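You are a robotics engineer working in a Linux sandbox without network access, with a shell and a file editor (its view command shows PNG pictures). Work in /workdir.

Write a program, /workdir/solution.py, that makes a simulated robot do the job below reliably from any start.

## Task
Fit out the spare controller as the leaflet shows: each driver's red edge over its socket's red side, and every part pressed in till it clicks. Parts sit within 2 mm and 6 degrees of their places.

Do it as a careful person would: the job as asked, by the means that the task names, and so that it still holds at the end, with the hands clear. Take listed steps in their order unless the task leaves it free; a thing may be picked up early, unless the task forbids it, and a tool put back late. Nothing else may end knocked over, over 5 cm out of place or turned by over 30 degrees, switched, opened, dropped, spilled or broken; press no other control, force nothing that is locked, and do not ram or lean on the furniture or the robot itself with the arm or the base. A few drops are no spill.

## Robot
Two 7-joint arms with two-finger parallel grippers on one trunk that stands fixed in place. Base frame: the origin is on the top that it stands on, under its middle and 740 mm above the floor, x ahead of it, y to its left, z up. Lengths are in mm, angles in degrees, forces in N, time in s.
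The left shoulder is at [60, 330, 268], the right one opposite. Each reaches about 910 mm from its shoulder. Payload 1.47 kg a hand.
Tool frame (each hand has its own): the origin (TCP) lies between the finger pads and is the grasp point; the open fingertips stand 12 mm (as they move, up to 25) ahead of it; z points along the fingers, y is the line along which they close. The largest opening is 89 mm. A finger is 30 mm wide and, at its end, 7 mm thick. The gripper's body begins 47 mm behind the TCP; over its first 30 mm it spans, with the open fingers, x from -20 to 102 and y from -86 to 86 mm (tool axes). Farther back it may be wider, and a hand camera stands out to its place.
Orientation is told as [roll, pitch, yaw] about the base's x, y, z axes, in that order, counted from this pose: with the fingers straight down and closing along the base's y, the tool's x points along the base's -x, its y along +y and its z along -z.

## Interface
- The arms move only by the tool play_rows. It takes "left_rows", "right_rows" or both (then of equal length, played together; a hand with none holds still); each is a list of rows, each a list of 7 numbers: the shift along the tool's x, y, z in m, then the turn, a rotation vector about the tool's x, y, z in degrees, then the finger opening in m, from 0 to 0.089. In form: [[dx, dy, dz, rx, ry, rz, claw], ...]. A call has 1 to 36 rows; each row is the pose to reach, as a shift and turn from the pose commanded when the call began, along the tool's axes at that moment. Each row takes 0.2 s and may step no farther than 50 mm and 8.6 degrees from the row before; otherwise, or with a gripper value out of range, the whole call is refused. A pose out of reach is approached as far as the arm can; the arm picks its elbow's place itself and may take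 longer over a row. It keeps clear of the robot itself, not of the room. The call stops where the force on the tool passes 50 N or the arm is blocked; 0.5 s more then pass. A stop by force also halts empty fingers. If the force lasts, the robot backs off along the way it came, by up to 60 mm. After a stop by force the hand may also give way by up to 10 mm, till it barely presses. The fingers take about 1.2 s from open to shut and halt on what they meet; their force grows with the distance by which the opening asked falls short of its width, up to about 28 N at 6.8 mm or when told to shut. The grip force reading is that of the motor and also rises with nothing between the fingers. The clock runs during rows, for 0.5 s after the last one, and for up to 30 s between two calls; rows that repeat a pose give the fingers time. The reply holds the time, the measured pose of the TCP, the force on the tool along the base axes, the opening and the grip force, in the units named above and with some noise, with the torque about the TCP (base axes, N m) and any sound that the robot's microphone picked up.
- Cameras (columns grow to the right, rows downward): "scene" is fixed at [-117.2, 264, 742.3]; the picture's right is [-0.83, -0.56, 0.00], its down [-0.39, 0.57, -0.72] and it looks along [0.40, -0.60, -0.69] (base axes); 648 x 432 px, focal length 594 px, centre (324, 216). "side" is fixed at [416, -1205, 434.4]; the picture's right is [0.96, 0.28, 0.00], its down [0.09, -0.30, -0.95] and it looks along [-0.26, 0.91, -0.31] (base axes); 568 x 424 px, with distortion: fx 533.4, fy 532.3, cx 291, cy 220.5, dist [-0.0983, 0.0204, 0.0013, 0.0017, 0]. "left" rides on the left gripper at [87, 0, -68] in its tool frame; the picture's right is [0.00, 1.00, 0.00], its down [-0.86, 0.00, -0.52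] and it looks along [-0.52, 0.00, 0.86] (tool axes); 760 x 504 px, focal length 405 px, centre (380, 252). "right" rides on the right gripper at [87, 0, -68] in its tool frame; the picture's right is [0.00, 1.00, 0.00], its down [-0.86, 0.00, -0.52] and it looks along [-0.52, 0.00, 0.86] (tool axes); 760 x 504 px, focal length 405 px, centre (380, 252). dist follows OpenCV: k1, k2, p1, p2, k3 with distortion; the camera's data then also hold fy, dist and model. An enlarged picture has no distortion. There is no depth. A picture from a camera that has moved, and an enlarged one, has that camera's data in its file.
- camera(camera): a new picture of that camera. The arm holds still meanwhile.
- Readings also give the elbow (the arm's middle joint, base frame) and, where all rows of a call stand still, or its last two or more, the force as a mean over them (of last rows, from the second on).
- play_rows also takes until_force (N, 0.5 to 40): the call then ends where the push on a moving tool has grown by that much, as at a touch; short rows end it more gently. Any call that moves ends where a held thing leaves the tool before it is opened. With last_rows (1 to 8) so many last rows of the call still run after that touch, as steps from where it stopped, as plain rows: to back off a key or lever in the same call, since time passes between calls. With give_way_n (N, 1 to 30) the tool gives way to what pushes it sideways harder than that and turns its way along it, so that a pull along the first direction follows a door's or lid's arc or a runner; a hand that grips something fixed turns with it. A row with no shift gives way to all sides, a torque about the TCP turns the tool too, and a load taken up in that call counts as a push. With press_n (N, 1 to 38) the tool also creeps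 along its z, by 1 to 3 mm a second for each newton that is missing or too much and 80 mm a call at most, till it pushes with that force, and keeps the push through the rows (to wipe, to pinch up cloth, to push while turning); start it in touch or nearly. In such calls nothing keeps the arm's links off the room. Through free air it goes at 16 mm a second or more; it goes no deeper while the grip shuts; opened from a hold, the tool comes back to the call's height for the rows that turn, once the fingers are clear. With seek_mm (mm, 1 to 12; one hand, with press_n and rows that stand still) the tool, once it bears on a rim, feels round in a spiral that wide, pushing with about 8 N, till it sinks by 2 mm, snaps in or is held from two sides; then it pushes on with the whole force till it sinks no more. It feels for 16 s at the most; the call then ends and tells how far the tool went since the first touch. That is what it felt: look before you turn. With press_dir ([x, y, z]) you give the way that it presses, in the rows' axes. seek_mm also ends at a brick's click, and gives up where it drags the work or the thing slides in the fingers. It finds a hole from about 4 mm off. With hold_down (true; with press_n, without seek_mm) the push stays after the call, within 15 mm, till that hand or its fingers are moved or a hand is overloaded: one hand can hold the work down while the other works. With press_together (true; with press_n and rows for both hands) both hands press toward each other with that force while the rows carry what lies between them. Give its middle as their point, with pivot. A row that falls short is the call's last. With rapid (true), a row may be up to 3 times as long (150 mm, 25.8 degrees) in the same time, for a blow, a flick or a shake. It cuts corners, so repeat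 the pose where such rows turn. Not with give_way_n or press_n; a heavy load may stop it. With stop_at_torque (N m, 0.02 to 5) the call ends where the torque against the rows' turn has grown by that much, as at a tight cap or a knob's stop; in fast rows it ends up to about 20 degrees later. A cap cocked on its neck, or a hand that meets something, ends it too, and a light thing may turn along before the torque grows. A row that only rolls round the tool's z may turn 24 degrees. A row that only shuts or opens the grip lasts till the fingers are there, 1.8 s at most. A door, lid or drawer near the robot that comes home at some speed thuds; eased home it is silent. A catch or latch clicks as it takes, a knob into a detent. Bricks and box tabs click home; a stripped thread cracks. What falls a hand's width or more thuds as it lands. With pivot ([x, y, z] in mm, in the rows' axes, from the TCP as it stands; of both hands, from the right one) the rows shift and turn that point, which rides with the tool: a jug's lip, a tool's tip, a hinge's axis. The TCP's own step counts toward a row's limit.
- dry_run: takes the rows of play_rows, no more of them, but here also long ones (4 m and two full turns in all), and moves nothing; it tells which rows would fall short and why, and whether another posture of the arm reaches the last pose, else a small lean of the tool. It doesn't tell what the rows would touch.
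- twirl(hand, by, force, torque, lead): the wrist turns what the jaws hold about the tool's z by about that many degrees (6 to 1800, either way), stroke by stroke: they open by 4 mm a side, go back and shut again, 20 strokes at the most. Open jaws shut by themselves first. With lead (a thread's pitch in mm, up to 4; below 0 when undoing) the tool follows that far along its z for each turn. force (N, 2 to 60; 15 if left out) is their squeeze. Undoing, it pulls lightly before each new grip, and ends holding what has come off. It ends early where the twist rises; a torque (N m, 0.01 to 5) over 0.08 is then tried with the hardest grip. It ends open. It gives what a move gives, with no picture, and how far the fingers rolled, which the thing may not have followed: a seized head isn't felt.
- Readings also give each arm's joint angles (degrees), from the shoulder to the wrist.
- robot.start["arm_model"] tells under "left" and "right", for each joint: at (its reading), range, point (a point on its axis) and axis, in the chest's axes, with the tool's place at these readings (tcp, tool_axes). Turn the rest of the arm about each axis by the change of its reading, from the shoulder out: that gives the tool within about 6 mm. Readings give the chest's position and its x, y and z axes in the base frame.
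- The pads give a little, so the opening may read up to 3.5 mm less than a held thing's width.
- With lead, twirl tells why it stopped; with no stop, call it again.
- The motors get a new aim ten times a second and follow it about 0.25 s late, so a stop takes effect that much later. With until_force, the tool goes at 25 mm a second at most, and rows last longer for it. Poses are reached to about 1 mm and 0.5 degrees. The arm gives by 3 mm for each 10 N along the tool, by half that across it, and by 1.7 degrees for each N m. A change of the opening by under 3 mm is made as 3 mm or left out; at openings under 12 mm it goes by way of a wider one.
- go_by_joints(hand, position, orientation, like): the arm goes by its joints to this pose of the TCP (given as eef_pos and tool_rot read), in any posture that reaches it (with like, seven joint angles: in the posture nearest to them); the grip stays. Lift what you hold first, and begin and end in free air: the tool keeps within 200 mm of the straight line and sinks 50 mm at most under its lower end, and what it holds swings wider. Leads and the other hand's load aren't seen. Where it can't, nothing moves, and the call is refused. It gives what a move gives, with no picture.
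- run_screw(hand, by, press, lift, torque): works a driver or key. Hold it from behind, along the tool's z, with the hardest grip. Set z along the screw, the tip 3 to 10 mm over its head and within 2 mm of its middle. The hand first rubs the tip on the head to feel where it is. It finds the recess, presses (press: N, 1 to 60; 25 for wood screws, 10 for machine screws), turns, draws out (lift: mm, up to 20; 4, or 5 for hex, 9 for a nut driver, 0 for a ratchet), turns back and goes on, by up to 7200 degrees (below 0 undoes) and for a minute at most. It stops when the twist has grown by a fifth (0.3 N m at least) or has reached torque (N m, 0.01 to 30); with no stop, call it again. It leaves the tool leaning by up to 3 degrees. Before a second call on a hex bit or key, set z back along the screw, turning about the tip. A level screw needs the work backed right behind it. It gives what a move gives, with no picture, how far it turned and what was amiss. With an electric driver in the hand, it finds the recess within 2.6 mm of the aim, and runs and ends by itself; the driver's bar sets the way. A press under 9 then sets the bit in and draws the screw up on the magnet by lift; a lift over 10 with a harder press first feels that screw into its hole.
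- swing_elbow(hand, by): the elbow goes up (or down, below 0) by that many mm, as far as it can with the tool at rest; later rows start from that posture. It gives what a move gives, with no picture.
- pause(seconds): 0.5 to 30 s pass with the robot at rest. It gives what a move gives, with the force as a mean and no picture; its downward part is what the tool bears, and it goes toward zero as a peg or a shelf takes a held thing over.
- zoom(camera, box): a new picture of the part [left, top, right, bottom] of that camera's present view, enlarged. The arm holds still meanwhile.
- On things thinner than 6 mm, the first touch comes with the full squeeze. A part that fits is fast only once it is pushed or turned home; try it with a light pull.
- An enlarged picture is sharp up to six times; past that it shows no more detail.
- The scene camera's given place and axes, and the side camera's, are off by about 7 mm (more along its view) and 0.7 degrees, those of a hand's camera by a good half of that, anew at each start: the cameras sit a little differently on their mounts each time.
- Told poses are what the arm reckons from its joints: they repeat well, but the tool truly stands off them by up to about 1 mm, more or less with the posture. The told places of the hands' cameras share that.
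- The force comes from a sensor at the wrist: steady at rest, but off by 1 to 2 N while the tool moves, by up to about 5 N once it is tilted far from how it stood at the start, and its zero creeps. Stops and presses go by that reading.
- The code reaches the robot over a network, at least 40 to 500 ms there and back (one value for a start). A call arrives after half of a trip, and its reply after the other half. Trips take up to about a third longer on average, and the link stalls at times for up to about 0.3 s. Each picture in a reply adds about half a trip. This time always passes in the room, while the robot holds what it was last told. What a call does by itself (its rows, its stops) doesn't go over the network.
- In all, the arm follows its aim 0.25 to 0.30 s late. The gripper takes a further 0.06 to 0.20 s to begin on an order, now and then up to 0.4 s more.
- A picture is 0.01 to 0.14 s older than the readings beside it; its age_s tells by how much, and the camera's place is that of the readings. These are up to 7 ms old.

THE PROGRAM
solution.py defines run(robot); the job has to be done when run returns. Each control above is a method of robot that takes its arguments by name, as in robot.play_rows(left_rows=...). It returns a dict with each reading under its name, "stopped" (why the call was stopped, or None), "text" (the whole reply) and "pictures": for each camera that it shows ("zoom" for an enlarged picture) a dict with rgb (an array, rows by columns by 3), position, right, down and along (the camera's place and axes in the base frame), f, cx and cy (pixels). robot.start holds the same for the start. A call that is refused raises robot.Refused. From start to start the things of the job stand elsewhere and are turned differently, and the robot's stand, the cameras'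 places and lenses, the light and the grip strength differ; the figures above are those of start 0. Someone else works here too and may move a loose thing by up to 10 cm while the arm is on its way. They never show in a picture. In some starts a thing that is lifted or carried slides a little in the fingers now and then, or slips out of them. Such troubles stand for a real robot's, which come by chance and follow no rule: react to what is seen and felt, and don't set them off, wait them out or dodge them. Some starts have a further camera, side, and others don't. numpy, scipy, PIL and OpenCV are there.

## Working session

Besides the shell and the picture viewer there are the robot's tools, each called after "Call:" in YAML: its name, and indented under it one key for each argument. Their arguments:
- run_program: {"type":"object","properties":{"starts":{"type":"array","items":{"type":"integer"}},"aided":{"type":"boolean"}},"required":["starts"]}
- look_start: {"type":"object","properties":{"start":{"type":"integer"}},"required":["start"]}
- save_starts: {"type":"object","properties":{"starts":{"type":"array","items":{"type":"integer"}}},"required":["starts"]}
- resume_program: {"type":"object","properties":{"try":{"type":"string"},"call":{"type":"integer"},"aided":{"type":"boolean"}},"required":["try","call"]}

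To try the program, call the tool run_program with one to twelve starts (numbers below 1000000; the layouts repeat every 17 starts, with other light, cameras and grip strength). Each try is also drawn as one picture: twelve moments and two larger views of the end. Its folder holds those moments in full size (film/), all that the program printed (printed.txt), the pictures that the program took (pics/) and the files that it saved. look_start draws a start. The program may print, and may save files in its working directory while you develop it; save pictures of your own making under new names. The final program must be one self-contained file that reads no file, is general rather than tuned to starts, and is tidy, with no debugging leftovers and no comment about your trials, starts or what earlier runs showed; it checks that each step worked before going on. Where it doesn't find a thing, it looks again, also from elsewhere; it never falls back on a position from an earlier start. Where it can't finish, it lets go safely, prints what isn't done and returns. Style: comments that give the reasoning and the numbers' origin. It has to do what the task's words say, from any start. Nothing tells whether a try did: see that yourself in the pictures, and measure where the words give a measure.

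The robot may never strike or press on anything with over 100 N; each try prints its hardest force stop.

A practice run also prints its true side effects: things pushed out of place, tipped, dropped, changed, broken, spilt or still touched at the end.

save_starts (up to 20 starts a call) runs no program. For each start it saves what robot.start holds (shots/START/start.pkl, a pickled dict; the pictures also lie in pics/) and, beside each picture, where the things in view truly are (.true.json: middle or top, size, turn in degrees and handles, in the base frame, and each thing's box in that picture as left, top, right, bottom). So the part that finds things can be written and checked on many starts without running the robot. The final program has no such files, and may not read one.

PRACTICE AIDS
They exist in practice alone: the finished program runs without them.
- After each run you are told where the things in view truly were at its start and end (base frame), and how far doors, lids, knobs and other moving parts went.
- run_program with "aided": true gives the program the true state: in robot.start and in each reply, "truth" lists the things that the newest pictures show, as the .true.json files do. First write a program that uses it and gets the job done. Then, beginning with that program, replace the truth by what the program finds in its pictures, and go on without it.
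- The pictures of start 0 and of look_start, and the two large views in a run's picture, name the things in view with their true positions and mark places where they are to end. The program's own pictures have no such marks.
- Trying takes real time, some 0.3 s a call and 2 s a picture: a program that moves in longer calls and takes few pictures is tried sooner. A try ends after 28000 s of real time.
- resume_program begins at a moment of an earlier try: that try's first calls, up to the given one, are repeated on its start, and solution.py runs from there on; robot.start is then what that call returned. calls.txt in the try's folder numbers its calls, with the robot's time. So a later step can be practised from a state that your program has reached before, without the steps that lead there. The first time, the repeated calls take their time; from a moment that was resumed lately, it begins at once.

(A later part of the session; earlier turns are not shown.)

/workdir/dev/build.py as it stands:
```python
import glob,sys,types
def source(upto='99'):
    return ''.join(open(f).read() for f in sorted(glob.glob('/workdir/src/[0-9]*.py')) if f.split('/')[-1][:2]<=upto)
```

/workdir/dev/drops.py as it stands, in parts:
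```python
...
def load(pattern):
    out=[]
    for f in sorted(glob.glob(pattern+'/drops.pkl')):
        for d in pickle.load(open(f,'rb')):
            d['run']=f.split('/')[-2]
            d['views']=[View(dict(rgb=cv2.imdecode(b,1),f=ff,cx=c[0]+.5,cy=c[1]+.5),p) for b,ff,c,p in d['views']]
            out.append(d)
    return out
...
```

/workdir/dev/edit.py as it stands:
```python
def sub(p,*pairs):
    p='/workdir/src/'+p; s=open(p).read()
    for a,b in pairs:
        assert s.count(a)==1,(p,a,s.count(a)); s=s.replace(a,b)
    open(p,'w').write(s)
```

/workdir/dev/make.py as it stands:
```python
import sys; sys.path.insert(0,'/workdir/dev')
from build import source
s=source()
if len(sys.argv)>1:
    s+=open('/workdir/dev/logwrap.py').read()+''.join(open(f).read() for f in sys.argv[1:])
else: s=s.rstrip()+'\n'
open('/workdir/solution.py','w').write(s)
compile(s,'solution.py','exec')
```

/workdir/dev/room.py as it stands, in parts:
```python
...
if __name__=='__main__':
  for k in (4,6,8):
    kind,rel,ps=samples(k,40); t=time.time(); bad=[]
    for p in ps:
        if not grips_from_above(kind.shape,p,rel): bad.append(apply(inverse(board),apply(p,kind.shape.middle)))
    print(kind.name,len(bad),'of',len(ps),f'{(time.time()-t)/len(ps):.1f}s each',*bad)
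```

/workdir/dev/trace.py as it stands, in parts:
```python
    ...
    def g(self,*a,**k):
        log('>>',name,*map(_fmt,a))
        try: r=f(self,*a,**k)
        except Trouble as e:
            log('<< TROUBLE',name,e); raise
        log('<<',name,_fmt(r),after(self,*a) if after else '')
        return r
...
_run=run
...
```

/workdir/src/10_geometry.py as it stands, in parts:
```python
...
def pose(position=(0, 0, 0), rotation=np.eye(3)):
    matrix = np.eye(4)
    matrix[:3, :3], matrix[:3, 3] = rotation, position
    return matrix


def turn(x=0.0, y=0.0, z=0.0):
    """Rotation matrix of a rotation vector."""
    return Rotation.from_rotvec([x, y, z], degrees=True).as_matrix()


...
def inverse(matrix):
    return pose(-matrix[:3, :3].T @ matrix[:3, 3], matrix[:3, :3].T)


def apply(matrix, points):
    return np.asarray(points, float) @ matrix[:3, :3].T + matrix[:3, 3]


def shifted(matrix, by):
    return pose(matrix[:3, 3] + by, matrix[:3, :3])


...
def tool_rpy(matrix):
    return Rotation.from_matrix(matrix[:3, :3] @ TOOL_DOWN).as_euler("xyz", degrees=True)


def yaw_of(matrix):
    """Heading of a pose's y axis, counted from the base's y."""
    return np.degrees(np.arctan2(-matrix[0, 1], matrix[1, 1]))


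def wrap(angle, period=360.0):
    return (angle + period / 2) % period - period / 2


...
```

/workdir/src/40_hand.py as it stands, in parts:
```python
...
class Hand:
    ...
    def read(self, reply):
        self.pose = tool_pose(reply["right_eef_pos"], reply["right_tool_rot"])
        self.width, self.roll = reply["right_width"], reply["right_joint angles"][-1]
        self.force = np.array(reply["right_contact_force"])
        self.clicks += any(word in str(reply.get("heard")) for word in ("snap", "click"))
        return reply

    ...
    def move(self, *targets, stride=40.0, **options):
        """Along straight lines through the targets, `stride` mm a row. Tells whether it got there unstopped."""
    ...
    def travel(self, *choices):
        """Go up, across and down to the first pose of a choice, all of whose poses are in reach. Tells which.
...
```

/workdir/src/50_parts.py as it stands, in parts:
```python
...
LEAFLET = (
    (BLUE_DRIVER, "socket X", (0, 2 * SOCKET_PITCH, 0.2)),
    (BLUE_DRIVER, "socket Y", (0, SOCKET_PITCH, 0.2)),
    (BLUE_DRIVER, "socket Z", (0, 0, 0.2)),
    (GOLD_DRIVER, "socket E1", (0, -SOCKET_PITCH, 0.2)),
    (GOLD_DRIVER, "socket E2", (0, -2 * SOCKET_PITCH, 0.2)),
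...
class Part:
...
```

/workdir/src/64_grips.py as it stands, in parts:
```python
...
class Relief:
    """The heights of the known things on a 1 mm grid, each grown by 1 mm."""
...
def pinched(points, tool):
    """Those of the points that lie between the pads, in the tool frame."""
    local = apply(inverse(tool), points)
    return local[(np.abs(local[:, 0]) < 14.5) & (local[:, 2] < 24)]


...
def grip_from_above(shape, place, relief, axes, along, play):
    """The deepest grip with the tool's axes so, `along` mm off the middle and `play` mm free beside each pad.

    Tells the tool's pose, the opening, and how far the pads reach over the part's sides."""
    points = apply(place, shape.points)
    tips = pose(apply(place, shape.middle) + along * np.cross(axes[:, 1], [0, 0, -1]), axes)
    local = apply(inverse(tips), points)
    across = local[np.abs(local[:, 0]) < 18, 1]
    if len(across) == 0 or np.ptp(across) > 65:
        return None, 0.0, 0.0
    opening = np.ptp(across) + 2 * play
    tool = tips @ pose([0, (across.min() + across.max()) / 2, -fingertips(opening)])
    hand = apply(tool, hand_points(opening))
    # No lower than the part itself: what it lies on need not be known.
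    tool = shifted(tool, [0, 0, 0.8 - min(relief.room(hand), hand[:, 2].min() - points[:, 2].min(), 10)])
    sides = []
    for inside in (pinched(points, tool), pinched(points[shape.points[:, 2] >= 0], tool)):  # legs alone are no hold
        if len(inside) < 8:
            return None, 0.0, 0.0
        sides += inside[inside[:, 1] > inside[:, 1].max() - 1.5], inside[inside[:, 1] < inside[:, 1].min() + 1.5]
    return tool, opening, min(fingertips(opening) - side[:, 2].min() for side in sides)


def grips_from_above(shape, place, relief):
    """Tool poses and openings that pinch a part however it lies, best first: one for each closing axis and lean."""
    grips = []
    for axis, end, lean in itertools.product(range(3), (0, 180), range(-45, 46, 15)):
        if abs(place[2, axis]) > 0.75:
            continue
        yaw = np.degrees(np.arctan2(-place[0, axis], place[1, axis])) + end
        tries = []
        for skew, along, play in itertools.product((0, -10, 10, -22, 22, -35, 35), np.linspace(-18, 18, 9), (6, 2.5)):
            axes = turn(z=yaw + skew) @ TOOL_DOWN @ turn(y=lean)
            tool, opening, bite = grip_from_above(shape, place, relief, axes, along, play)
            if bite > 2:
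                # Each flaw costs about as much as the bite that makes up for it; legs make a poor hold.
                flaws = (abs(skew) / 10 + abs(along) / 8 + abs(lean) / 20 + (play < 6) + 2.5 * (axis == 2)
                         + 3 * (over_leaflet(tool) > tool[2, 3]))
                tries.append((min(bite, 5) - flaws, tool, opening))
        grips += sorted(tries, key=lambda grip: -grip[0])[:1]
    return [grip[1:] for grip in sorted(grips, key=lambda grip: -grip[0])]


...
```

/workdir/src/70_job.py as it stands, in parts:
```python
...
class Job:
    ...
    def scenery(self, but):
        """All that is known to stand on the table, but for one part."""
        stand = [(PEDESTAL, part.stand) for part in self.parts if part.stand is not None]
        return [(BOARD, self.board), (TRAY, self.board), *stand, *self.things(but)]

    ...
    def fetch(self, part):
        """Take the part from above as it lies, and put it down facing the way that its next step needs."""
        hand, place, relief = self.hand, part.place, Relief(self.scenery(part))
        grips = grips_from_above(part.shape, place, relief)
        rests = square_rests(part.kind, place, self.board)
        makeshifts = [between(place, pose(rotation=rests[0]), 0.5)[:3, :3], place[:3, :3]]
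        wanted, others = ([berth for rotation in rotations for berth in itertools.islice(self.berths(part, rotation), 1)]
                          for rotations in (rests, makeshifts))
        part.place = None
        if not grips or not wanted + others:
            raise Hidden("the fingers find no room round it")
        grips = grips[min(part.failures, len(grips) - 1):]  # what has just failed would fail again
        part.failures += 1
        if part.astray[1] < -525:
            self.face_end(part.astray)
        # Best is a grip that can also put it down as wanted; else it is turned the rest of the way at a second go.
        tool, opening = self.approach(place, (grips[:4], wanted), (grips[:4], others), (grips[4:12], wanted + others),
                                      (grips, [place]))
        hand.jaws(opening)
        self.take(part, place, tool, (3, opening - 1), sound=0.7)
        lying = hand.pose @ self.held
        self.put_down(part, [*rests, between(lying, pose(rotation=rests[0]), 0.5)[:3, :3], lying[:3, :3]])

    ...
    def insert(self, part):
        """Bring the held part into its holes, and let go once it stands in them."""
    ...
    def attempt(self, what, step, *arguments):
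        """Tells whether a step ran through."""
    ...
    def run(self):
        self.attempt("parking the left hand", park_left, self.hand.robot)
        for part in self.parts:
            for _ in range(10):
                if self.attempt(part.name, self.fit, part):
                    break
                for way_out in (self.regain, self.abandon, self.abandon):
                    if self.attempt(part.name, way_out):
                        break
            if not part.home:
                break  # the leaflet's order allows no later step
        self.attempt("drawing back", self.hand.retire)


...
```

```bash
cd /workdir && grep -n "lying pic" runs/037_start51/log.txt | cut -c1-140; cat > dev/case.py <<'EOF'
import sys,pickle; sys.path.insert(0,'/workdir/dev')
from build import source
exec(source())
np.set_printoptions(precision=1,suppress=True,linewidth=170)
def job_at(run,n):
    st=pickle.loads(pickle.load(open(f'/workdir/{run}/states.pkl','rb'))[n])
    job=Job.__new__(Job); job.parts=[Part(*s) for s in LEAFLET]; vars(job).update(st['job'])
    for p,d in zip(job.parts,st['parts']): vars(p).update(d)
    return job
def P(t,r): return pose(t,turn(*r))
EOF
cat > /tmp/c1.py <<'EOF'
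exec(open('/workdir/dev/case.py').read())
import re,time
log=open('/workdir/runs/037_start51/log.txt').read()
for m in re.finditer(r'lying pic(\d+) -> \[([^]]*)\]\[([^]]*)\]',log):
    n=int(m[1]); place=P([float(v) for v in m[2].split()],[float(v) for v in m[3].split()])
    job=job_at('runs/037_start51',n); part=next(p for p in job.parts if not p.home)
    rel=Relief(job.scenery(part)); t=time.time(); g=grips_from_above(part.shape,place,rel)
    print(n,part.kind.name,apply(inverse(job.board),apply(place,part.shape.middle)),'head',place[:3,2],'low',apply(place,part.shape.points)[:,2].min().round(1),len(g),round(time.time()-t,1),[(tool_rpy(t).round(0).tolist(),round(o)) for t,o in g[:5]])
EOF
python3 /tmp/c1.py
```

```text
436:   lying pic226 -> None tilt=-1 s=0.00 cpu=0.2
455:   lying pic241 -> [ 230.61 -295.31   20.84][114.87  72.96 -92.68] tilt=110 s=0.76 cpu=5.2
493:   lying pic263 -> [ 238.8  -295.94   13.55][ 94.66  44.69 -99.16] tilt=87 s=0.87 cpu=5.8
519:   lying pic276 -> [ 238.56 -296.04   13.17][ 37.95 -80.46  40.17] tilt=87 s=0.86 cpu=5.3
571:   lying pic304 -> [ 238.82 -295.97   13.7 ][ 94.39  44.35 -99.18] tilt=87 s=0.86 cpu=5.2
651:   lying pic371 -> [ 238.56 -297.09   14.07][ 94.2   43.96 -99.18] tilt=87 s=0.86 cpu=5.2
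706:   lying pic411 -> [ 283.18 -538.85    1.17][ 63.73 -67.13  69.19] tilt=85 s=0.82 cpu=4.8
880:   lying pic502 -> [ 232.97 -340.15   14.05][-100.53  -38.75 -104.51] tilt=88 s=0.84 cpu=5.4
994:   lying pic603 -> [ 232.52 -340.25   13.62][-32.25  83.49  33.47] tilt=88 s=0.88 cpu=4.7
1094:   lying pic690 -> [ 232.74 -340.3    14.18][-32.09  82.89  33.43] tilt=87 s=0.87 cpu=4.7
1176:   lying pic759 -> [ 232.59 -340.24   14.01][ -99.85  -38.11 -104.92] tilt=87 s=0.87 cpu=4.7
1246:   lying pic816 -> [ 232.55 -340.15   13.83][-31.69  83.06  33.62] tilt=87 s=0.87 cpu=4.6
1285:   lying pic840 -> [ 244.36 -344.02   13.91][ -95.77  -43.37 -100.24] tilt=87 s=0.87 cpu=4.7
1329:   lying pic869 -> [ 269.77 -539.      2.09][ 74.66  60.55 -79.51] tilt=86 s=0.87 cpu=4.5
241 red fuse [-47.8   7.2  -0.5] head [-0.7 -0.7 -0.3] low 11.5 22 1.8 [([0.0, 0.0, 53.0], 33), ([0.0, 0.0, -127.0], 33), ([0.0, -15.0, -137.0], 32), ([0.0, 15.0, 43.0], 32), ([0.0, 0.0, -44.0], 33)]
263 red fuse [-39.6   6.3  -6.7] head [-0.6 -0.8  0. ] low 11.3 0 1.8 []
276 red fuse [-39.8   6.2  -7. ] head [-0.6 -0.8  0.1] low 11.0 0 1.8 []
304 red fuse [-39.5   6.3  -6.5] head [-0.6 -0.8  0.1] low 11.5 2 1.8 [([0.0, -15.0, -5.0], 30), ([0.0, 15.0, 175.0], 30)]
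371 red fuse [-39.8   5.2  -6.1] head [-0.6 -0.8  0.1] low 11.9 3 1.8 [([0.0, 45.0, -30.0], 27), ([-0.0, -15.0, -5.0], 30), ([0.0, 15.0, 175.0], 30)]
411 red fuse [   6.6 -237.3  -18.8] head [-0.1 -1.   0.1] low -0.9 24 1.8 [([0.0, 0.0, 87.0], 31), ([0.0, 0.0, -93.0], 31), ([0.0, -15.0, 87.0], 31), ([0.0, 15.0, -93.0], 31), ([0.0, -30.0, 87.0], 31)]
502 yellow fuse [-40.9 -32.9  -6. ] head [0.7 0.7 0. ] low 11.8 3 1.8 [([0.0, 45.0, -160.0], 35), ([0.0, 30.0, -173.0], 29), ([-0.0, -30.0, 7.0], 29)]
603 yellow fuse [-41.3 -33.   -6.4] head [0.7 0.7 0. ] low 11.3 3 1.8 [([0.0, 45.0, -160.0], 28), ([0.0, 30.0, -173.0], 29), ([-0.0, -30.0, 7.0], 29)]
690 yellow fuse [-41.1 -33.1  -5.8] head [0.7 0.7 0. ] low 12.0 3 1.8 [([0.0, 45.0, -160.0], 28), ([0.0, -30.0, 7.0], 29), ([0.0, 30.0, -173.0], 29)]
759 yellow fuse [-41.2 -33.   -6. ] head [0.7 0.7 0.1] low 11.8 3 1.7 [([0.0, 45.0, -160.0], 28), ([0.0, 30.0, -173.0], 29), ([0.0, -30.0, 7.0], 29)]
816 yellow fuse [-41.3 -32.9  -6.2] head [0.7 0.7 0. ] low 11.6 4 1.7 [([0.0, 45.0, -160.0], 28), ([-0.0, -30.0, 7.0], 29), ([0.0, 30.0, -173.0], 29), ([0.0, 45.0, 7.0], 30)]
840 yellow fuse [-29.7 -36.5  -6.1] head [0.7 0.8 0. ] low 11.7 2 1.7 [([0.0, -30.0, 174.0], 30), ([0.0, 30.0, -6.0], 30)]
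869 yellow fuse [  -6.9 -236.6  -18.2] head [-0.2 -1.   0.1] low -0.1 24 1.9 [([0.0, 0.0, -102.0], 31), ([0.0, 0.0, 78.0], 31), ([0.0, 15.0, -102.0], 31), ([0.0, -15.0, 78.0], 31), ([0.0, 30.0, -102.0], 31)]
```

```bash
cd /workdir && cp -r src old/src_ctx9 && python3 - <<'EOF'
exec(open('/workdir/dev/edit.py').read())
sub('64_grips.py',
('''def grips_from_above(shape, place, relief):
    """Tool poses and openings that pinch a part however it lies, best first: one for each closing axis and lean."""
''','''def grips_from_above(shape, place, relief, heading):
    """Tool poses and openings that pinch a part however it lies, best first: one for each closing axis and lean.

    The fingers are square to the part, or else to the lanes on the board, which run along `heading`."""
'''),
('''        for skew, along, play in itertools.product((0, -10, 10, -22, 22, -35, 35), np.linspace(-18, 18, 9), (6, 2.5)):
''','''        skews = [0] + [skew for skew in wrap(heading + np.arange(0, 360, 15) - yaw) if abs(skew) < 53]
        for skew, along, play in itertools.product(skews, np.arange(-18, 19, 1.5), (6, 2.5)):
'''))
sub('70_job.py',('grips_from_above(part.shape, place, relief)','grips_from_above(part.shape, place, relief, yaw_of(self.board))'))
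EOF
sed -i 's/place,rel)/place,rel,yaw_of(job.board))/' /tmp/c1.py; OMP_NUM_THREADS=1 python3 /tmp/c1.py
```

```text
241 red fuse [-47.8   7.2  -0.5] head [-0.7 -0.7 -0.3] low 11.5 24 6.0 [([0.0, 0.0, 53.0], 33), ([0.0, 0.0, -127.0], 33), ([0.0, 45.0, -120.0], 33), ([0.0, 30.0, -127.0], 33), ([0.0, -30.0, 53.0], 33)]
263 red fuse [-39.6   6.3  -6.7] head [-0.6 -0.8  0. ] low 11.3 8 5.5 [([0.0, -15.0, -0.0], 37), ([0.0, 15.0, 180.0], 37), ([-0.0, -15.0, -0.0], 37), ([0.0, 15.0, 180.0], 37), ([-0.0, -30.0, -0.0], 30)]
276 red fuse [-39.8   6.2  -7. ] head [-0.6 -0.8  0.1] low 11.0 7 5.5 [([0.0, -30.0, -0.0], 30), ([0.0, 30.0, 180.0], 30), ([-0.0, 45.0, -15.0], 29), ([0.0, 30.0, 165.0], 29), ([0.0, -30.0, -15.0], 29)]
304 red fuse [-39.5   6.3  -6.5] head [-0.6 -0.8  0.1] low 11.5 10 5.6 [([0.0, 15.0, 180.0], 37), ([0.0, -15.0, -0.0], 37), ([0.0, 15.0, 180.0], 37), ([-0.0, -15.0, -0.0], 37), ([0.0, 30.0, 180.0], 30)]
371 red fuse [-39.8   5.2  -6.1] head [-0.6 -0.8  0.1] low 11.9 14 5.6 [([0.0, 0.0, -0.0], 37), ([0.0, 0.0, 180.0], 37), ([-0.0, -15.0, -0.0], 37), ([0.0, 15.0, 180.0], 37), ([0.0, 0.0, 180.0], 37)]
411 red fuse [   6.6 -237.3  -18.8] head [-0.1 -1.   0.1] low -0.9 24 5.8 [([0.0, 0.0, 87.0], 31), ([0.0, 0.0, -93.0], 31), ([0.0, -15.0, 87.0], 31), ([0.0, 15.0, -93.0], 31), ([0.0, -30.0, 87.0], 31)]
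502 yellow fuse [-40.9 -32.9  -6. ] head [0.7 0.7 0. ] low 11.8 8 5.5 [([0.0, 30.0, -165.0], 35), ([0.0, -30.0, 15.0], 35), ([0.0, 45.0, -165.0], 36), ([-0.0, 45.0, 15.0], 29), ([0.0, 45.0, -180.0], 30)]
603 yellow fuse [-41.3 -33.   -6.4] head [0.7 0.7 0. ] low 11.3 6 5.5 [([0.0, 45.0, -165.0], 36), ([0.0, 30.0, -165.0], 35), ([0.0, -30.0, 15.0], 35), ([0.0, -30.0, 0.0], 30), ([0.0, 30.0, -180.0], 30)]
690 yellow fuse [-41.1 -33.1  -5.8] head [0.7 0.7 0. ] low 12.0 7 5.5 [([0.0, 30.0, -165.0], 35), ([0.0, -30.0, 15.0], 35), ([0.0, 45.0, -165.0], 36), ([0.0, 45.0, 15.0], 29), ([0.0, 45.0, -180.0], 30)]
759 yellow fuse [-41.2 -33.   -6. ] head [0.7 0.7 0.1] low 11.8 8 5.5 [([0.0, 30.0, -165.0], 35), ([0.0, -30.0, 15.0], 35), ([0.0, 45.0, -165.0], 36), ([-0.0, 45.0, 15.0], 29), ([-0.0, -30.0, 0.0], 30)]
816 yellow fuse [-41.3 -32.9  -6.2] head [0.7 0.7 0. ] low 11.6 7 5.4 [([0.0, 45.0, -165.0], 36), ([0.0, -30.0, 15.0], 35), ([0.0, 30.0, -165.0], 35), ([0.0, 45.0, 15.0], 29), ([0.0, -30.0, 0.0], 30)]
840 yellow fuse [-29.7 -36.5  -6.1] head [0.7 0.8 0. ] low 11.7 6 5.6 [([-0.0, 30.0, 49.0], 24), ([0.0, -30.0, -165.0], 30), ([0.0, 45.0, 0.0], 37), ([0.0, 30.0, -15.0], 30), ([0.0, -30.0, 165.0], 30)]
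869 yellow fuse [  -6.9 -236.6  -18.2] head [-0.2 -1.   0.1] low -0.1 24 5.9 [([0.0, 0.0, -102.0], 31), ([0.0, 0.0, 78.0], 31), ([0.0, 15.0, -102.0], 31), ([0.0, -15.0, 78.0], 31), ([0.0, 30.0, -102.0], 31)]
```

```bash
cd /workdir && python3 - <<'EOF'
exec(open('/workdir/dev/edit.py').read())
sub('64_grips.py',
('''    sides = []
    for inside in (pinched(points, tool), pinched(points[shape.points[:, 2] >= 0], tool)):  # legs alone are no hold
        if len(inside) < 8:
            return None, 0.0, 0.0
        sides += inside[inside[:, 1] > inside[:, 1].max() - 1.5], inside[inside[:, 1] < inside[:, 1].min() + 1.5]
''','''    inside = pinched(points[shape.points[:, 2] >= 0], tool)  # legs alone are no hold
    if len(inside) < 8:
        return None, 0.0, 0.0
    sides = inside[inside[:, 1] > inside[:, 1].max() - 1.5], inside[inside[:, 1] < inside[:, 1].min() + 1.5]
'''))
EOF
OMP_NUM_THREADS=1 python3 /tmp/c1.py
```

```text
241 red fuse [-47.8   7.2  -0.5] head [-0.7 -0.7 -0.3] low 11.5 24 5.8 [([0.0, 0.0, 53.0], 33), ([0.0, 0.0, -127.0], 33), ([0.0, 45.0, -120.0], 33), ([0.0, 30.0, -127.0], 33), ([0.0, -30.0, 53.0], 33)]
263 red fuse [-39.6   6.3  -6.7] head [-0.6 -0.8  0. ] low 11.3 8 5.3 [([0.0, -15.0, -0.0], 37), ([0.0, 15.0, 180.0], 37), ([-0.0, -15.0, -0.0], 37), ([0.0, 15.0, 180.0], 37), ([-0.0, -30.0, -0.0], 30)]
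276 red fuse [-39.8   6.2  -7. ] head [-0.6 -0.8  0.1] low 11.0 7 5.3 [([0.0, -30.0, -0.0], 30), ([0.0, 30.0, 180.0], 30), ([-0.0, 45.0, -15.0], 29), ([0.0, 30.0, 165.0], 29), ([0.0, -30.0, -15.0], 29)]
304 red fuse [-39.5   6.3  -6.5] head [-0.6 -0.8  0.1] low 11.5 10 5.4 [([0.0, 15.0, 180.0], 37), ([0.0, -15.0, -0.0], 37), ([0.0, 30.0, 180.0], 37), ([-0.0, -30.0, -0.0], 37), ([0.0, 15.0, 180.0], 37)]
371 red fuse [-39.8   5.2  -6.1] head [-0.6 -0.8  0.1] low 11.9 14 5.4 [([0.0, 0.0, -0.0], 37), ([0.0, 0.0, 180.0], 37), ([-0.0, -15.0, -0.0], 37), ([0.0, 15.0, 180.0], 37), ([0.0, 0.0, 180.0], 37)]
411 red fuse [   6.6 -237.3  -18.8] head [-0.1 -1.   0.1] low -0.9 24 5.6 [([0.0, 0.0, 87.0], 31), ([0.0, 0.0, -93.0], 31), ([0.0, -15.0, 87.0], 31), ([0.0, 15.0, -93.0], 31), ([0.0, -30.0, 87.0], 31)]
502 yellow fuse [-40.9 -32.9  -6. ] head [0.7 0.7 0. ] low 11.8 12 5.4 [([0.0, 30.0, -165.0], 35), ([0.0, -30.0, 15.0], 35), ([0.0, 0.0, -180.0], 30), ([0.0, 0.0, 0.0], 30), ([0.0, 45.0, -165.0], 36)]
603 yellow fuse [-41.3 -33.   -6.4] head [0.7 0.7 0. ] low 11.3 6 5.4 [([0.0, 45.0, -165.0], 36), ([0.0, 30.0, -165.0], 35), ([0.0, -30.0, 15.0], 35), ([0.0, -30.0, 0.0], 30), ([0.0, 30.0, -180.0], 30)]
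690 yellow fuse [-41.1 -33.1  -5.8] head [0.7 0.7 0. ] low 12.0 15 5.3 [([0.0, 30.0, -165.0], 35), ([0.0, -30.0, 15.0], 35), ([0.0, 0.0, 0.0], 30), ([0.0, 0.0, -180.0], 30), ([0.0, 45.0, -165.0], 36)]
759 yellow fuse [-41.2 -33.   -6. ] head [0.7 0.7 0.1] low 11.8 12 5.4 [([0.0, 30.0, -165.0], 35), ([0.0, -30.0, 15.0], 35), ([0.0, 0.0, -180.0], 30), ([0.0, 0.0, 0.0], 30), ([0.0, 45.0, -165.0], 36)]
816 yellow fuse [-41.3 -32.9  -6.2] head [0.7 0.7 0. ] low 11.6 7 5.3 [([0.0, 45.0, -165.0], 36), ([0.0, -30.0, 15.0], 35), ([0.0, 30.0, -165.0], 35), ([0.0, 45.0, 15.0], 29), ([0.0, -30.0, 0.0], 30)]
840 yellow fuse [-29.7 -36.5  -6.1] head [0.7 0.8 0. ] low 11.7 6 5.4 [([-0.0, 30.0, 49.0], 24), ([0.0, -30.0, -165.0], 37), ([0.0, 30.0, 0.0], 37), ([0.0, -30.0, -180.0], 37), ([0.0, 45.0, 0.0], 37)]
869 yellow fuse [  -6.9 -236.6  -18.2] head [-0.2 -1.   0.1] low -0.1 24 5.6 [([0.0, 0.0, -102.0], 31), ([0.0, 0.0, 78.0], 31), ([0.0, 15.0, -102.0], 31), ([0.0, -15.0, 78.0], 31), ([0.0, 30.0, -102.0], 31)]
```

```bash
cd /workdir && python3 - <<'EOF'
exec(open('/workdir/dev/edit.py').read())
sub('70_job.py',
('''        grips = grips[min(part.failures, len(grips) - 1):]  # what has just failed would fail again
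        part.failures += 1
''','''        tried = part.failures % len(grips)
        grips = grips[tried:] + grips[:tried]  # what has just failed would fail again
        part.failures += 1
'''),
('for _ in range(10):\n                if self.attempt(part.name, self.fit','for _ in range(16):\n                if self.attempt(part.name, self.fit'))
EOF
sed -i 's/grips_from_above(kind.shape,p,rel)/grips_from_above(kind.shape,p,rel,0)/; s/for k in (4,6,8)/for k in map(int,sys.argv[1:])/' dev/room.py; (OMP_NUM_THREADS=1 timeout 550 python3 dev/room.py 6 > /tmp/r6.txt &  OMP_NUM_THREADS=1 timeout 550 python3 dev/room.py 4 > /tmp/r4.txt; wait); cat /tmp/r6.txt /tmp/r4.txt
```

```text
blue fuse 0 of 40 5.4s each
gold driver 0 of 40 6.2s each
```

```bash
cd /workdir && diff -r old/src_ctx9 src
```

```text
diff -r old/src_ctx9/64_grips.py src/64_grips.py
66,70c66,69
<     sides = []
<     for inside in (pinched(points, tool), pinched(points[shape.points[:, 2] >= 0], tool)):  # legs alone are no hold
<         if len(inside) < 8:
<             return None, 0.0, 0.0
<         sides += inside[inside[:, 1] > inside[:, 1].max() - 1.5], inside[inside[:, 1] < inside[:, 1].min() + 1.5]
---
>     inside = pinched(points[shape.points[:, 2] >= 0], tool)  # legs alone are no hold
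>     if len(inside) < 8:
>         return None, 0.0, 0.0
>     sides = inside[inside[:, 1] > inside[:, 1].max() - 1.5], inside[inside[:, 1] < inside[:, 1].min() + 1.5]
74,75c73,76
< def grips_from_above(shape, place, relief):
<     """Tool poses and openings that pinch a part however it lies, best first: one for each closing axis and lean."""
---
> def grips_from_above(shape, place, relief, heading):
>     """Tool poses and openings that pinch a part however it lies, best first: one for each closing axis and lean.
> 
>     The fingers are square to the part, or else to the lanes on the board, which run along `heading`."""
82c83,84
<         for skew, along, play in itertools.product((0, -10, 10, -22, 22, -35, 35), np.linspace(-18, 18, 9), (6, 2.5)):
---
>         skews = [0] + [skew for skew in wrap(heading + np.arange(0, 360, 15) - yaw) if abs(skew) < 53]
>         for skew, along, play in itertools.product(skews, np.arange(-18, 19, 1.5), (6, 2.5)):
diff -r old/src_ctx9/70_job.py src/70_job.py
292c292
<         grips = grips_from_above(part.shape, place, relief)
---
>         grips = grips_from_above(part.shape, place, relief, yaw_of(self.board))
300c300,301
<         grips = grips[min(part.failures, len(grips) - 1):]  # what has just failed would fail again
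---
>         tried = part.failures % len(grips)
>         grips = grips[tried:] + grips[:tried]  # what has just failed would fail again
560c561
<             for _ in range(10):
---
>             for _ in range(16):
```

```bash
cd /workdir && cat > dev/sab3.py <<'EOF'
# deliberate drops over the lane between sockets and fuse holders
_ins=Job.insert
def _insert(j,part):
    i=j.parts.index(part); h=j.hand
    if DROP.get(i,0)>0:
        DROP[i]-=1
        rng=np.random.default_rng(int(abs(h.robot.start['pictures']['scene']['position'][0])*100)+i)
        try:
            spot=j.board@pose([rng.uniform(-45,-25),rng.uniform(-70,70),rng.uniform(35,50)],turn(z=rng.uniform(-50,50)))
            h.travel([spot@inverse(j.held)])
        except OutOfReach: pass
        rows=h.rows([shifted(h.aim,rng.normal(0,3,3)*[1,1,0])]*3)
        for r in rows: r[6]=(h.holding+5)/1000
        log('SABOTAGE',part.name)
        h.read(h.robot.play_rows(right_rows=rows)); h.aim=h.pose
        h.move(h.aim)
    return _ins(j,part)
Job.insert=_insert
def experiment(robot):
    rng=np.random.default_rng(int(abs(robot.start['pictures']['scene']['position'][1])*100))
    DROP.update({int(rng.integers(0,5)):1,5:1,6:1,7:1,8:1})
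    log('DROPS',DROP); _run(robot)
DROP={}
EOF
python3 dev/make.py dev/trace.py dev/sab3.py
```

```text
(no output)
```

Call:
run_program:
  starts: [58,65,56,57]

```text
start 58: the program ran to its end; ended at 1409 s after 904 calls; force stops 0; side effects: none; picture: runs/038_start58/film.png
truly, at the start (base frame, mm): blue stepper driver middle [180.0, -141.0, 16.0], turned -101.0 degrees; blue stepper driver middle [240.0, -102.0, 16.0], turned -101.0 degrees; blue stepper driver middle [282.0, -161.0, 16.0], turned -101.0 degrees; gold stepper driver middle [231.0, -151.0, 16.0], turned -101.0 degrees; gold stepper driver middle [189.0, -92.0, 16.0], turned -101.0 degrees; red fuse middle [307.0, -525.0, 15.0], turned -114.0 degrees; blue fuse middle [223.0, -487.0, 15.0], turned -114.0 degrees; yellow fuse middle [265.0, -506.0, 15.0], turned -114.0 degrees; bed relay middle [349.0, -544.0, 22.0], turned -114.0 degrees; fan bridge middle [331.0, -320.0, 22.0], turned -88.0 degrees; carriage leaflet middle [549.0, 188.0, 133.0], turned -90.0 degrees; carriage wheel middle [230.0, -12.0, 17.0], turned -90.0 degrees; wheel stand middle [230.0, -12.0, 9.0], turned -90.0 degrees; antistatic mat middle [236.0, -127.0, 2.0], turned -101.0 degrees; thumb nut middle [266.0, 160.0, 41.0], turned -90.0 degrees; controller leaflet middle [531.0, -364.0, 133.0], turned -85.0 degrees
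truly, at the end (base frame, mm): blue stepper driver middle [277.0, -305.0, 26.0], turned -90.0 degrees; blue stepper driver middle [277.0, -276.0, 26.0], turned -90.0 degrees; blue stepper driver middle [277.0, -247.0, 26.0], turned -90.0 degrees; gold stepper driver middle [277.0, -363.0, 26.0], turned -90.0 degrees; gold stepper driver middle [277.0, -334.0, 26.0], turned -90.0 degrees; red fuse middle [221.0, -243.0, 24.0], turned -90.0 degrees; blue fuse middle [221.0, -281.0, 24.0], turned 90.0 degrees; yellow fuse middle [221.0, -319.0, 24.0], turned 90.0 degrees; bed relay middle [221.0, -359.0, 30.0], turned 90.0 degrees; fan bridge middle [277.0, -305.0, 36.0], turned -90.0 degrees; controller leaflet middle [531.0, -364.0, 133.0], turned -85.0 degrees; carriage leaflet middle [549.0, 188.0, 133.0], turned -90.0 degrees; thumb nut middle [266.0, 160.0, 41.0], turned -90.0 degrees; front plate middle [236.0, 188.0, 38.0], turned -90.0 degrees; fuse stand middle [285.0, -517.0, 7.0], turned -113.0 degrees; antistatic mat middle [235.0, -126.0, 2.0], turned -101.0 degrees
blue driver in socket X: it slipped out of the fingers
blue driver in socket X: it is not found
red fuse in the 10 A holder: it slipped out of the fingers
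red fuse in the 10 A holder: the fingers did not close on it
blue fuse in the 15 A holder: it slipped out of the fingers
yellow fuse in the 20 A holder: it slipped out of the fingers
yellow fuse in the 20 A holder: the fingers did not close on it
yellow fuse in the 20 A holder: the fingers met something on their way down
yellow fuse in the 20 A holder: the fingers met something on their way down
yellow fuse in the 20 A holder: the fingers met something on their way down
relay in its socket: it slipped out of the fingers
All ten parts are pressed home.

start 65: the program ran to its end; ended at 1658 s after 1290 calls; force stops 0; side effects: none; picture: runs/038_start65/film.png
truly, at the start (base frame, mm): blue stepper driver middle [141.0, -159.0, 16.0], turned -82.0 degrees; blue stepper driver middle [185.0, -103.0, 16.0], turned -82.0 degrees; blue stepper driver middle [244.0, -145.0, 16.0], turned -82.0 degrees; gold stepper driver middle [192.0, -152.0, 16.0], turned -82.0 degrees; gold stepper driver middle [134.0, -110.0, 16.0], turned -82.0 degrees; red fuse middle [283.0, -516.0, 15.0], turned -115.0 degrees; blue fuse middle [199.0, -477.0, 15.0], turned -115.0 degrees; yellow fuse middle [241.0, -497.0, 15.0], turned -115.0 degrees; bed relay middle [325.0, -535.0, 22.0], turned -115.0 degrees; fan bridge middle [352.0, -299.0, 22.0], turned -92.0 degrees; carriage leaflet middle [549.0, 188.0, 133.0], turned -90.0 degrees; thumb nut middle [266.0, 160.0, 41.0], turned -90.0 degrees; carriage wheel middle [230.0, -12.0, 17.0], turned -90.0 degrees; carriage wheel middle [266.0, 160.0, 19.0], turned -90.0 degrees; wheel stand middle [230.0, -12.0, 9.0], turned -90.0 degrees; thumb nut middle [266.0, 216.0, 41.0], turned -90.0 degrees
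truly, at the end (base frame, mm): blue stepper driver middle [277.0, -305.0, 26.0], turned -90.0 degrees; blue stepper driver middle [277.0, -247.0, 26.0], turned -90.0 degrees; blue stepper driver middle [277.0, -276.0, 26.0], turned -90.0 degrees; gold stepper driver middle [277.0, -334.0, 26.0], turned -90.0 degrees; gold stepper driver middle [277.0, -363.0, 26.0], turned -90.0 degrees; red fuse middle [221.0, -243.0, 24.0], turned 90.0 degrees; blue fuse middle [221.0, -281.0, 24.0], turned 90.0 degrees; yellow fuse middle [221.0, -319.0, 24.0], turned 90.0 degrees; bed relay middle [221.0, -359.0, 30.0], turned 90.0 degrees; fan bridge middle [277.0, -305.0, 36.0], turned -90.0 degrees; carriage leaflet middle [549.0, 188.0, 133.0], turned -90.0 degrees; fuse stand middle [263.0, -506.0, 7.0], turned -115.0 degrees; thumb nut middle [266.0, 160.0, 41.0], turned -90.0 degrees; front plate middle [236.0, 188.0, 38.0], turned -90.0 degrees; controller leaflet middle [560.0, -315.0, 133.0], turned -74.0 degrees; thumb nut middle [205.0, 188.0, 41.0], turned -90.0 degrees
blue driver in socket Z: it is no longer where it was seen
blue driver in socket Z: it slipped out of the fingers
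blue driver in socket Z: it is not found
blue driver in socket Z: it is not found
red fuse in the 10 A holder: it slipped out of the fingers
red fuse in the 10 A holder: it slipped out of the fingers
blue fuse in the 15 A holder: it slipped out of the fingers
yellow fuse in the 20 A holder: it slipped out of the fingers
relay in its socket: it slipped out of the fingers
All ten parts are pressed home.

start 56: the program ran to its end; ended at 2019 s after 1196 calls; force stops 0; side effects: none; picture: runs/038_start56/film.png
truly, at the start (base frame, mm): blue stepper driver middle [134.0, -230.0, 16.0], turned -101.0 degrees; blue stepper driver middle [194.0, -191.0, 16.0], turned -101.0 degrees; blue stepper driver middle [236.0, -250.0, 16.0], turned -101.0 degrees; gold stepper driver middle [185.0, -240.0, 16.0], turned -101.0 degrees; gold stepper driver middle [143.0, -181.0, 16.0], turned -101.0 degrees; red fuse middle [234.0, -578.0, 15.0], turned -86.0 degrees; blue fuse middle [142.0, -585.0, 15.0], turned -86.0 degrees; yellow fuse middle [188.0, -582.0, 15.0], turned -86.0 degrees; bed relay middle [280.0, -575.0, 22.0], turned -86.0 degrees; fan bridge middle [342.0, -405.0, 22.0], turned -90.0 degrees; carriage leaflet middle [549.0, 88.0, 133.0], turned -90.0 degrees; thumb nut middle [266.0, 60.0, 41.0], turned -90.0 degrees; fuse stand middle [211.0, -580.0, 7.0], turned -86.0 degrees; thumb nut middle [266.0, 116.0, 41.0], turned -90.0 degrees; carriage wheel middle [266.0, 60.0, 19.0], turned -90.0 degrees; front plate middle [236.0, 88.0, 38.0], turned -90.0 degrees
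truly, at the end (base frame, mm): blue stepper driver middle [277.0, -405.0, 26.0], turned -90.0 degrees; blue stepper driver middle [277.0, -347.0, 26.0], turned -90.0 degrees; blue stepper driver middle [277.0, -376.0, 26.0], turned -90.0 degrees; gold stepper driver middle [277.0, -463.0, 26.0], turned -90.0 degrees; gold stepper driver middle [277.0, -434.0, 26.0], turned -90.0 degrees; red fuse middle [221.0, -343.0, 24.0], turned 90.0 degrees; blue fuse middle [221.0, -381.0, 24.0], turned 90.0 degrees; yellow fuse middle [221.0, -419.0, 24.0], turned 90.0 degrees; bed relay middle [221.0, -459.0, 30.0], turned 90.0 degrees; fan bridge middle [277.0, -405.0, 36.0], turned -90.0 degrees; antistatic mat middle [190.0, -216.0, 2.0], turned -101.0 degrees; carriage wheel middle [230.0, -112.0, 17.0], turned -90.0 degrees; thumb nut middle [266.0, 116.0, 41.0], turned -90.0 degrees; controller leaflet middle [535.0, -479.0, 133.0], turned -91.0 degrees; wheel stand middle [230.0, -112.0, 9.0], turned -90.0 degrees; carriage leaflet middle [549.0, 88.0, 133.0], turned -90.0 degrees
blue driver in socket Z: the fingers did not close on it
gold driver in socket E2: it slipped out of the fingers
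gold driver in socket E2: it slipped out of the fingers
gold driver in socket E2: it is not found
gold driver in socket E2: it slipped out of the fingers
red fuse in the 10 A holder: it slipped out of the fingers
blue fuse in the 15 A holder: it slipped out of the fingers
blue fuse in the 15 A holder: it slipped out of the fingers
blue fuse in the 15 A holder: the fingers did not close on it
yellow fuse in the 20 A holder: it slipped out of the fingers
relay in its socket: it slipped out of the fingers
All ten parts are pressed home.

start 57: the program ran to its end; ended at 762 s after 499 calls; force stops 0; side effects: none; picture: runs/038_start57/film.png
truly, at the start (base frame, mm): blue stepper driver middle [284.0, -258.0, 16.0], turned -91.0 degrees; blue stepper driver middle [337.0, -209.0, 16.0], turned -91.0 degrees; blue stepper driver middle [388.0, -260.0, 16.0], turned -91.0 degrees; gold stepper driver middle [336.0, -259.0, 16.0], turned -91.0 degrees; gold stepper driver middle [285.0, -208.0, 16.0], turned -91.0 degrees; red fuse middle [207.0, -599.0, 15.0], turned -91.0 degrees; blue fuse middle [115.0, -597.0, 15.0], turned -91.0 degrees; yellow fuse middle [161.0, -598.0, 15.0], turned -91.0 degrees; bed relay middle [253.0, -601.0, 22.0], turned -91.0 degrees; fan bridge middle [366.0, -442.0, 22.0], turned -121.0 degrees; carriage leaflet middle [549.0, 88.0, 133.0], turned -90.0 degrees; antistatic mat middle [336.0, -234.0, 2.0], turned -91.0 degrees; thumb nut middle [266.0, 60.0, 41.0], turned -90.0 degrees; carriage wheel middle [230.0, -112.0, 17.0], turned -90.0 degrees; carriage wheel middle [266.0, 60.0, 19.0], turned -90.0 degrees; wheel stand middle [230.0, -112.0, 9.0], turned -90.0 degrees
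truly, at the end (base frame, mm): blue stepper driver middle [284.0, -258.0, 16.0], turned -91.0 degrees; blue stepper driver middle [363.0, -322.0, 12.0], turned -90.0 degrees; blue stepper driver middle [388.0, -260.0, 16.0], turned -91.0 degrees; gold stepper driver middle [336.0, -259.0, 16.0], turned -91.0 degrees; gold stepper driver middle [285.0, -208.0, 16.0], turned -91.0 degrees; red fuse middle [207.0, -599.0, 15.0], turned -91.0 degrees; blue fuse middle [115.0, -597.0, 15.0], turned -91.0 degrees; yellow fuse middle [161.0, -598.0, 15.0], turned -91.0 degrees; bed relay middle [253.0, -601.0, 22.0], turned -91.0 degrees; fan bridge middle [366.0, -442.0, 22.0], turned -121.0 degrees; antistatic mat middle [336.0, -234.0, 2.0], turned -91.0 degrees; carriage wheel middle [230.0, -112.0, 17.0], turned -90.0 degrees; thumb nut middle [266.0, 116.0, 41.0], turned -90.0 degrees; wheel stand middle [230.0, -112.0, 9.0], turned -90.0 degrees; carriage leaflet middle [549.0, 88.0, 133.0], turned -90.0 degrees; front plate middle [236.0, 88.0, 38.0], turned -90.0 degrees
blue driver in socket X: it is no longer where it was seen
blue driver in socket X: it is not seen in the fingers
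blue driver in socket X: the fingers met something on their way down
blue driver in socket X: the fingers did not close on it
blue driver in socket X: it is not seen in the fingers
blue driver in socket X: it is not seen in the fingers
blue driver in socket X: the fingers met something on their way down
blue driver in socket X: the fingers did not close on it
blue driver in socket X: it is not seen in the fingers
blue driver in socket X: it is not seen in the fingers
blue driver in socket X: it is not seen in the fingers
blue driver in socket X: the fingers met something on their way down
blue driver in socket X: the fingers did not close on it
blue driver in socket X: the fingers did not close on it
blue driver in socket X: the fingers did not close on it
blue driver in socket X: it is not seen in the fingers
Not done: blue driver in socket X, blue driver in socket Y, blue driver in socket Z, gold driver in socket E1, gold driver in socket E2, red fuse in the 10 A holder, blue fuse in the 15 A holder, yellow fuse in the 20 A holder, relay in its socket, fan bridge in its posts
```

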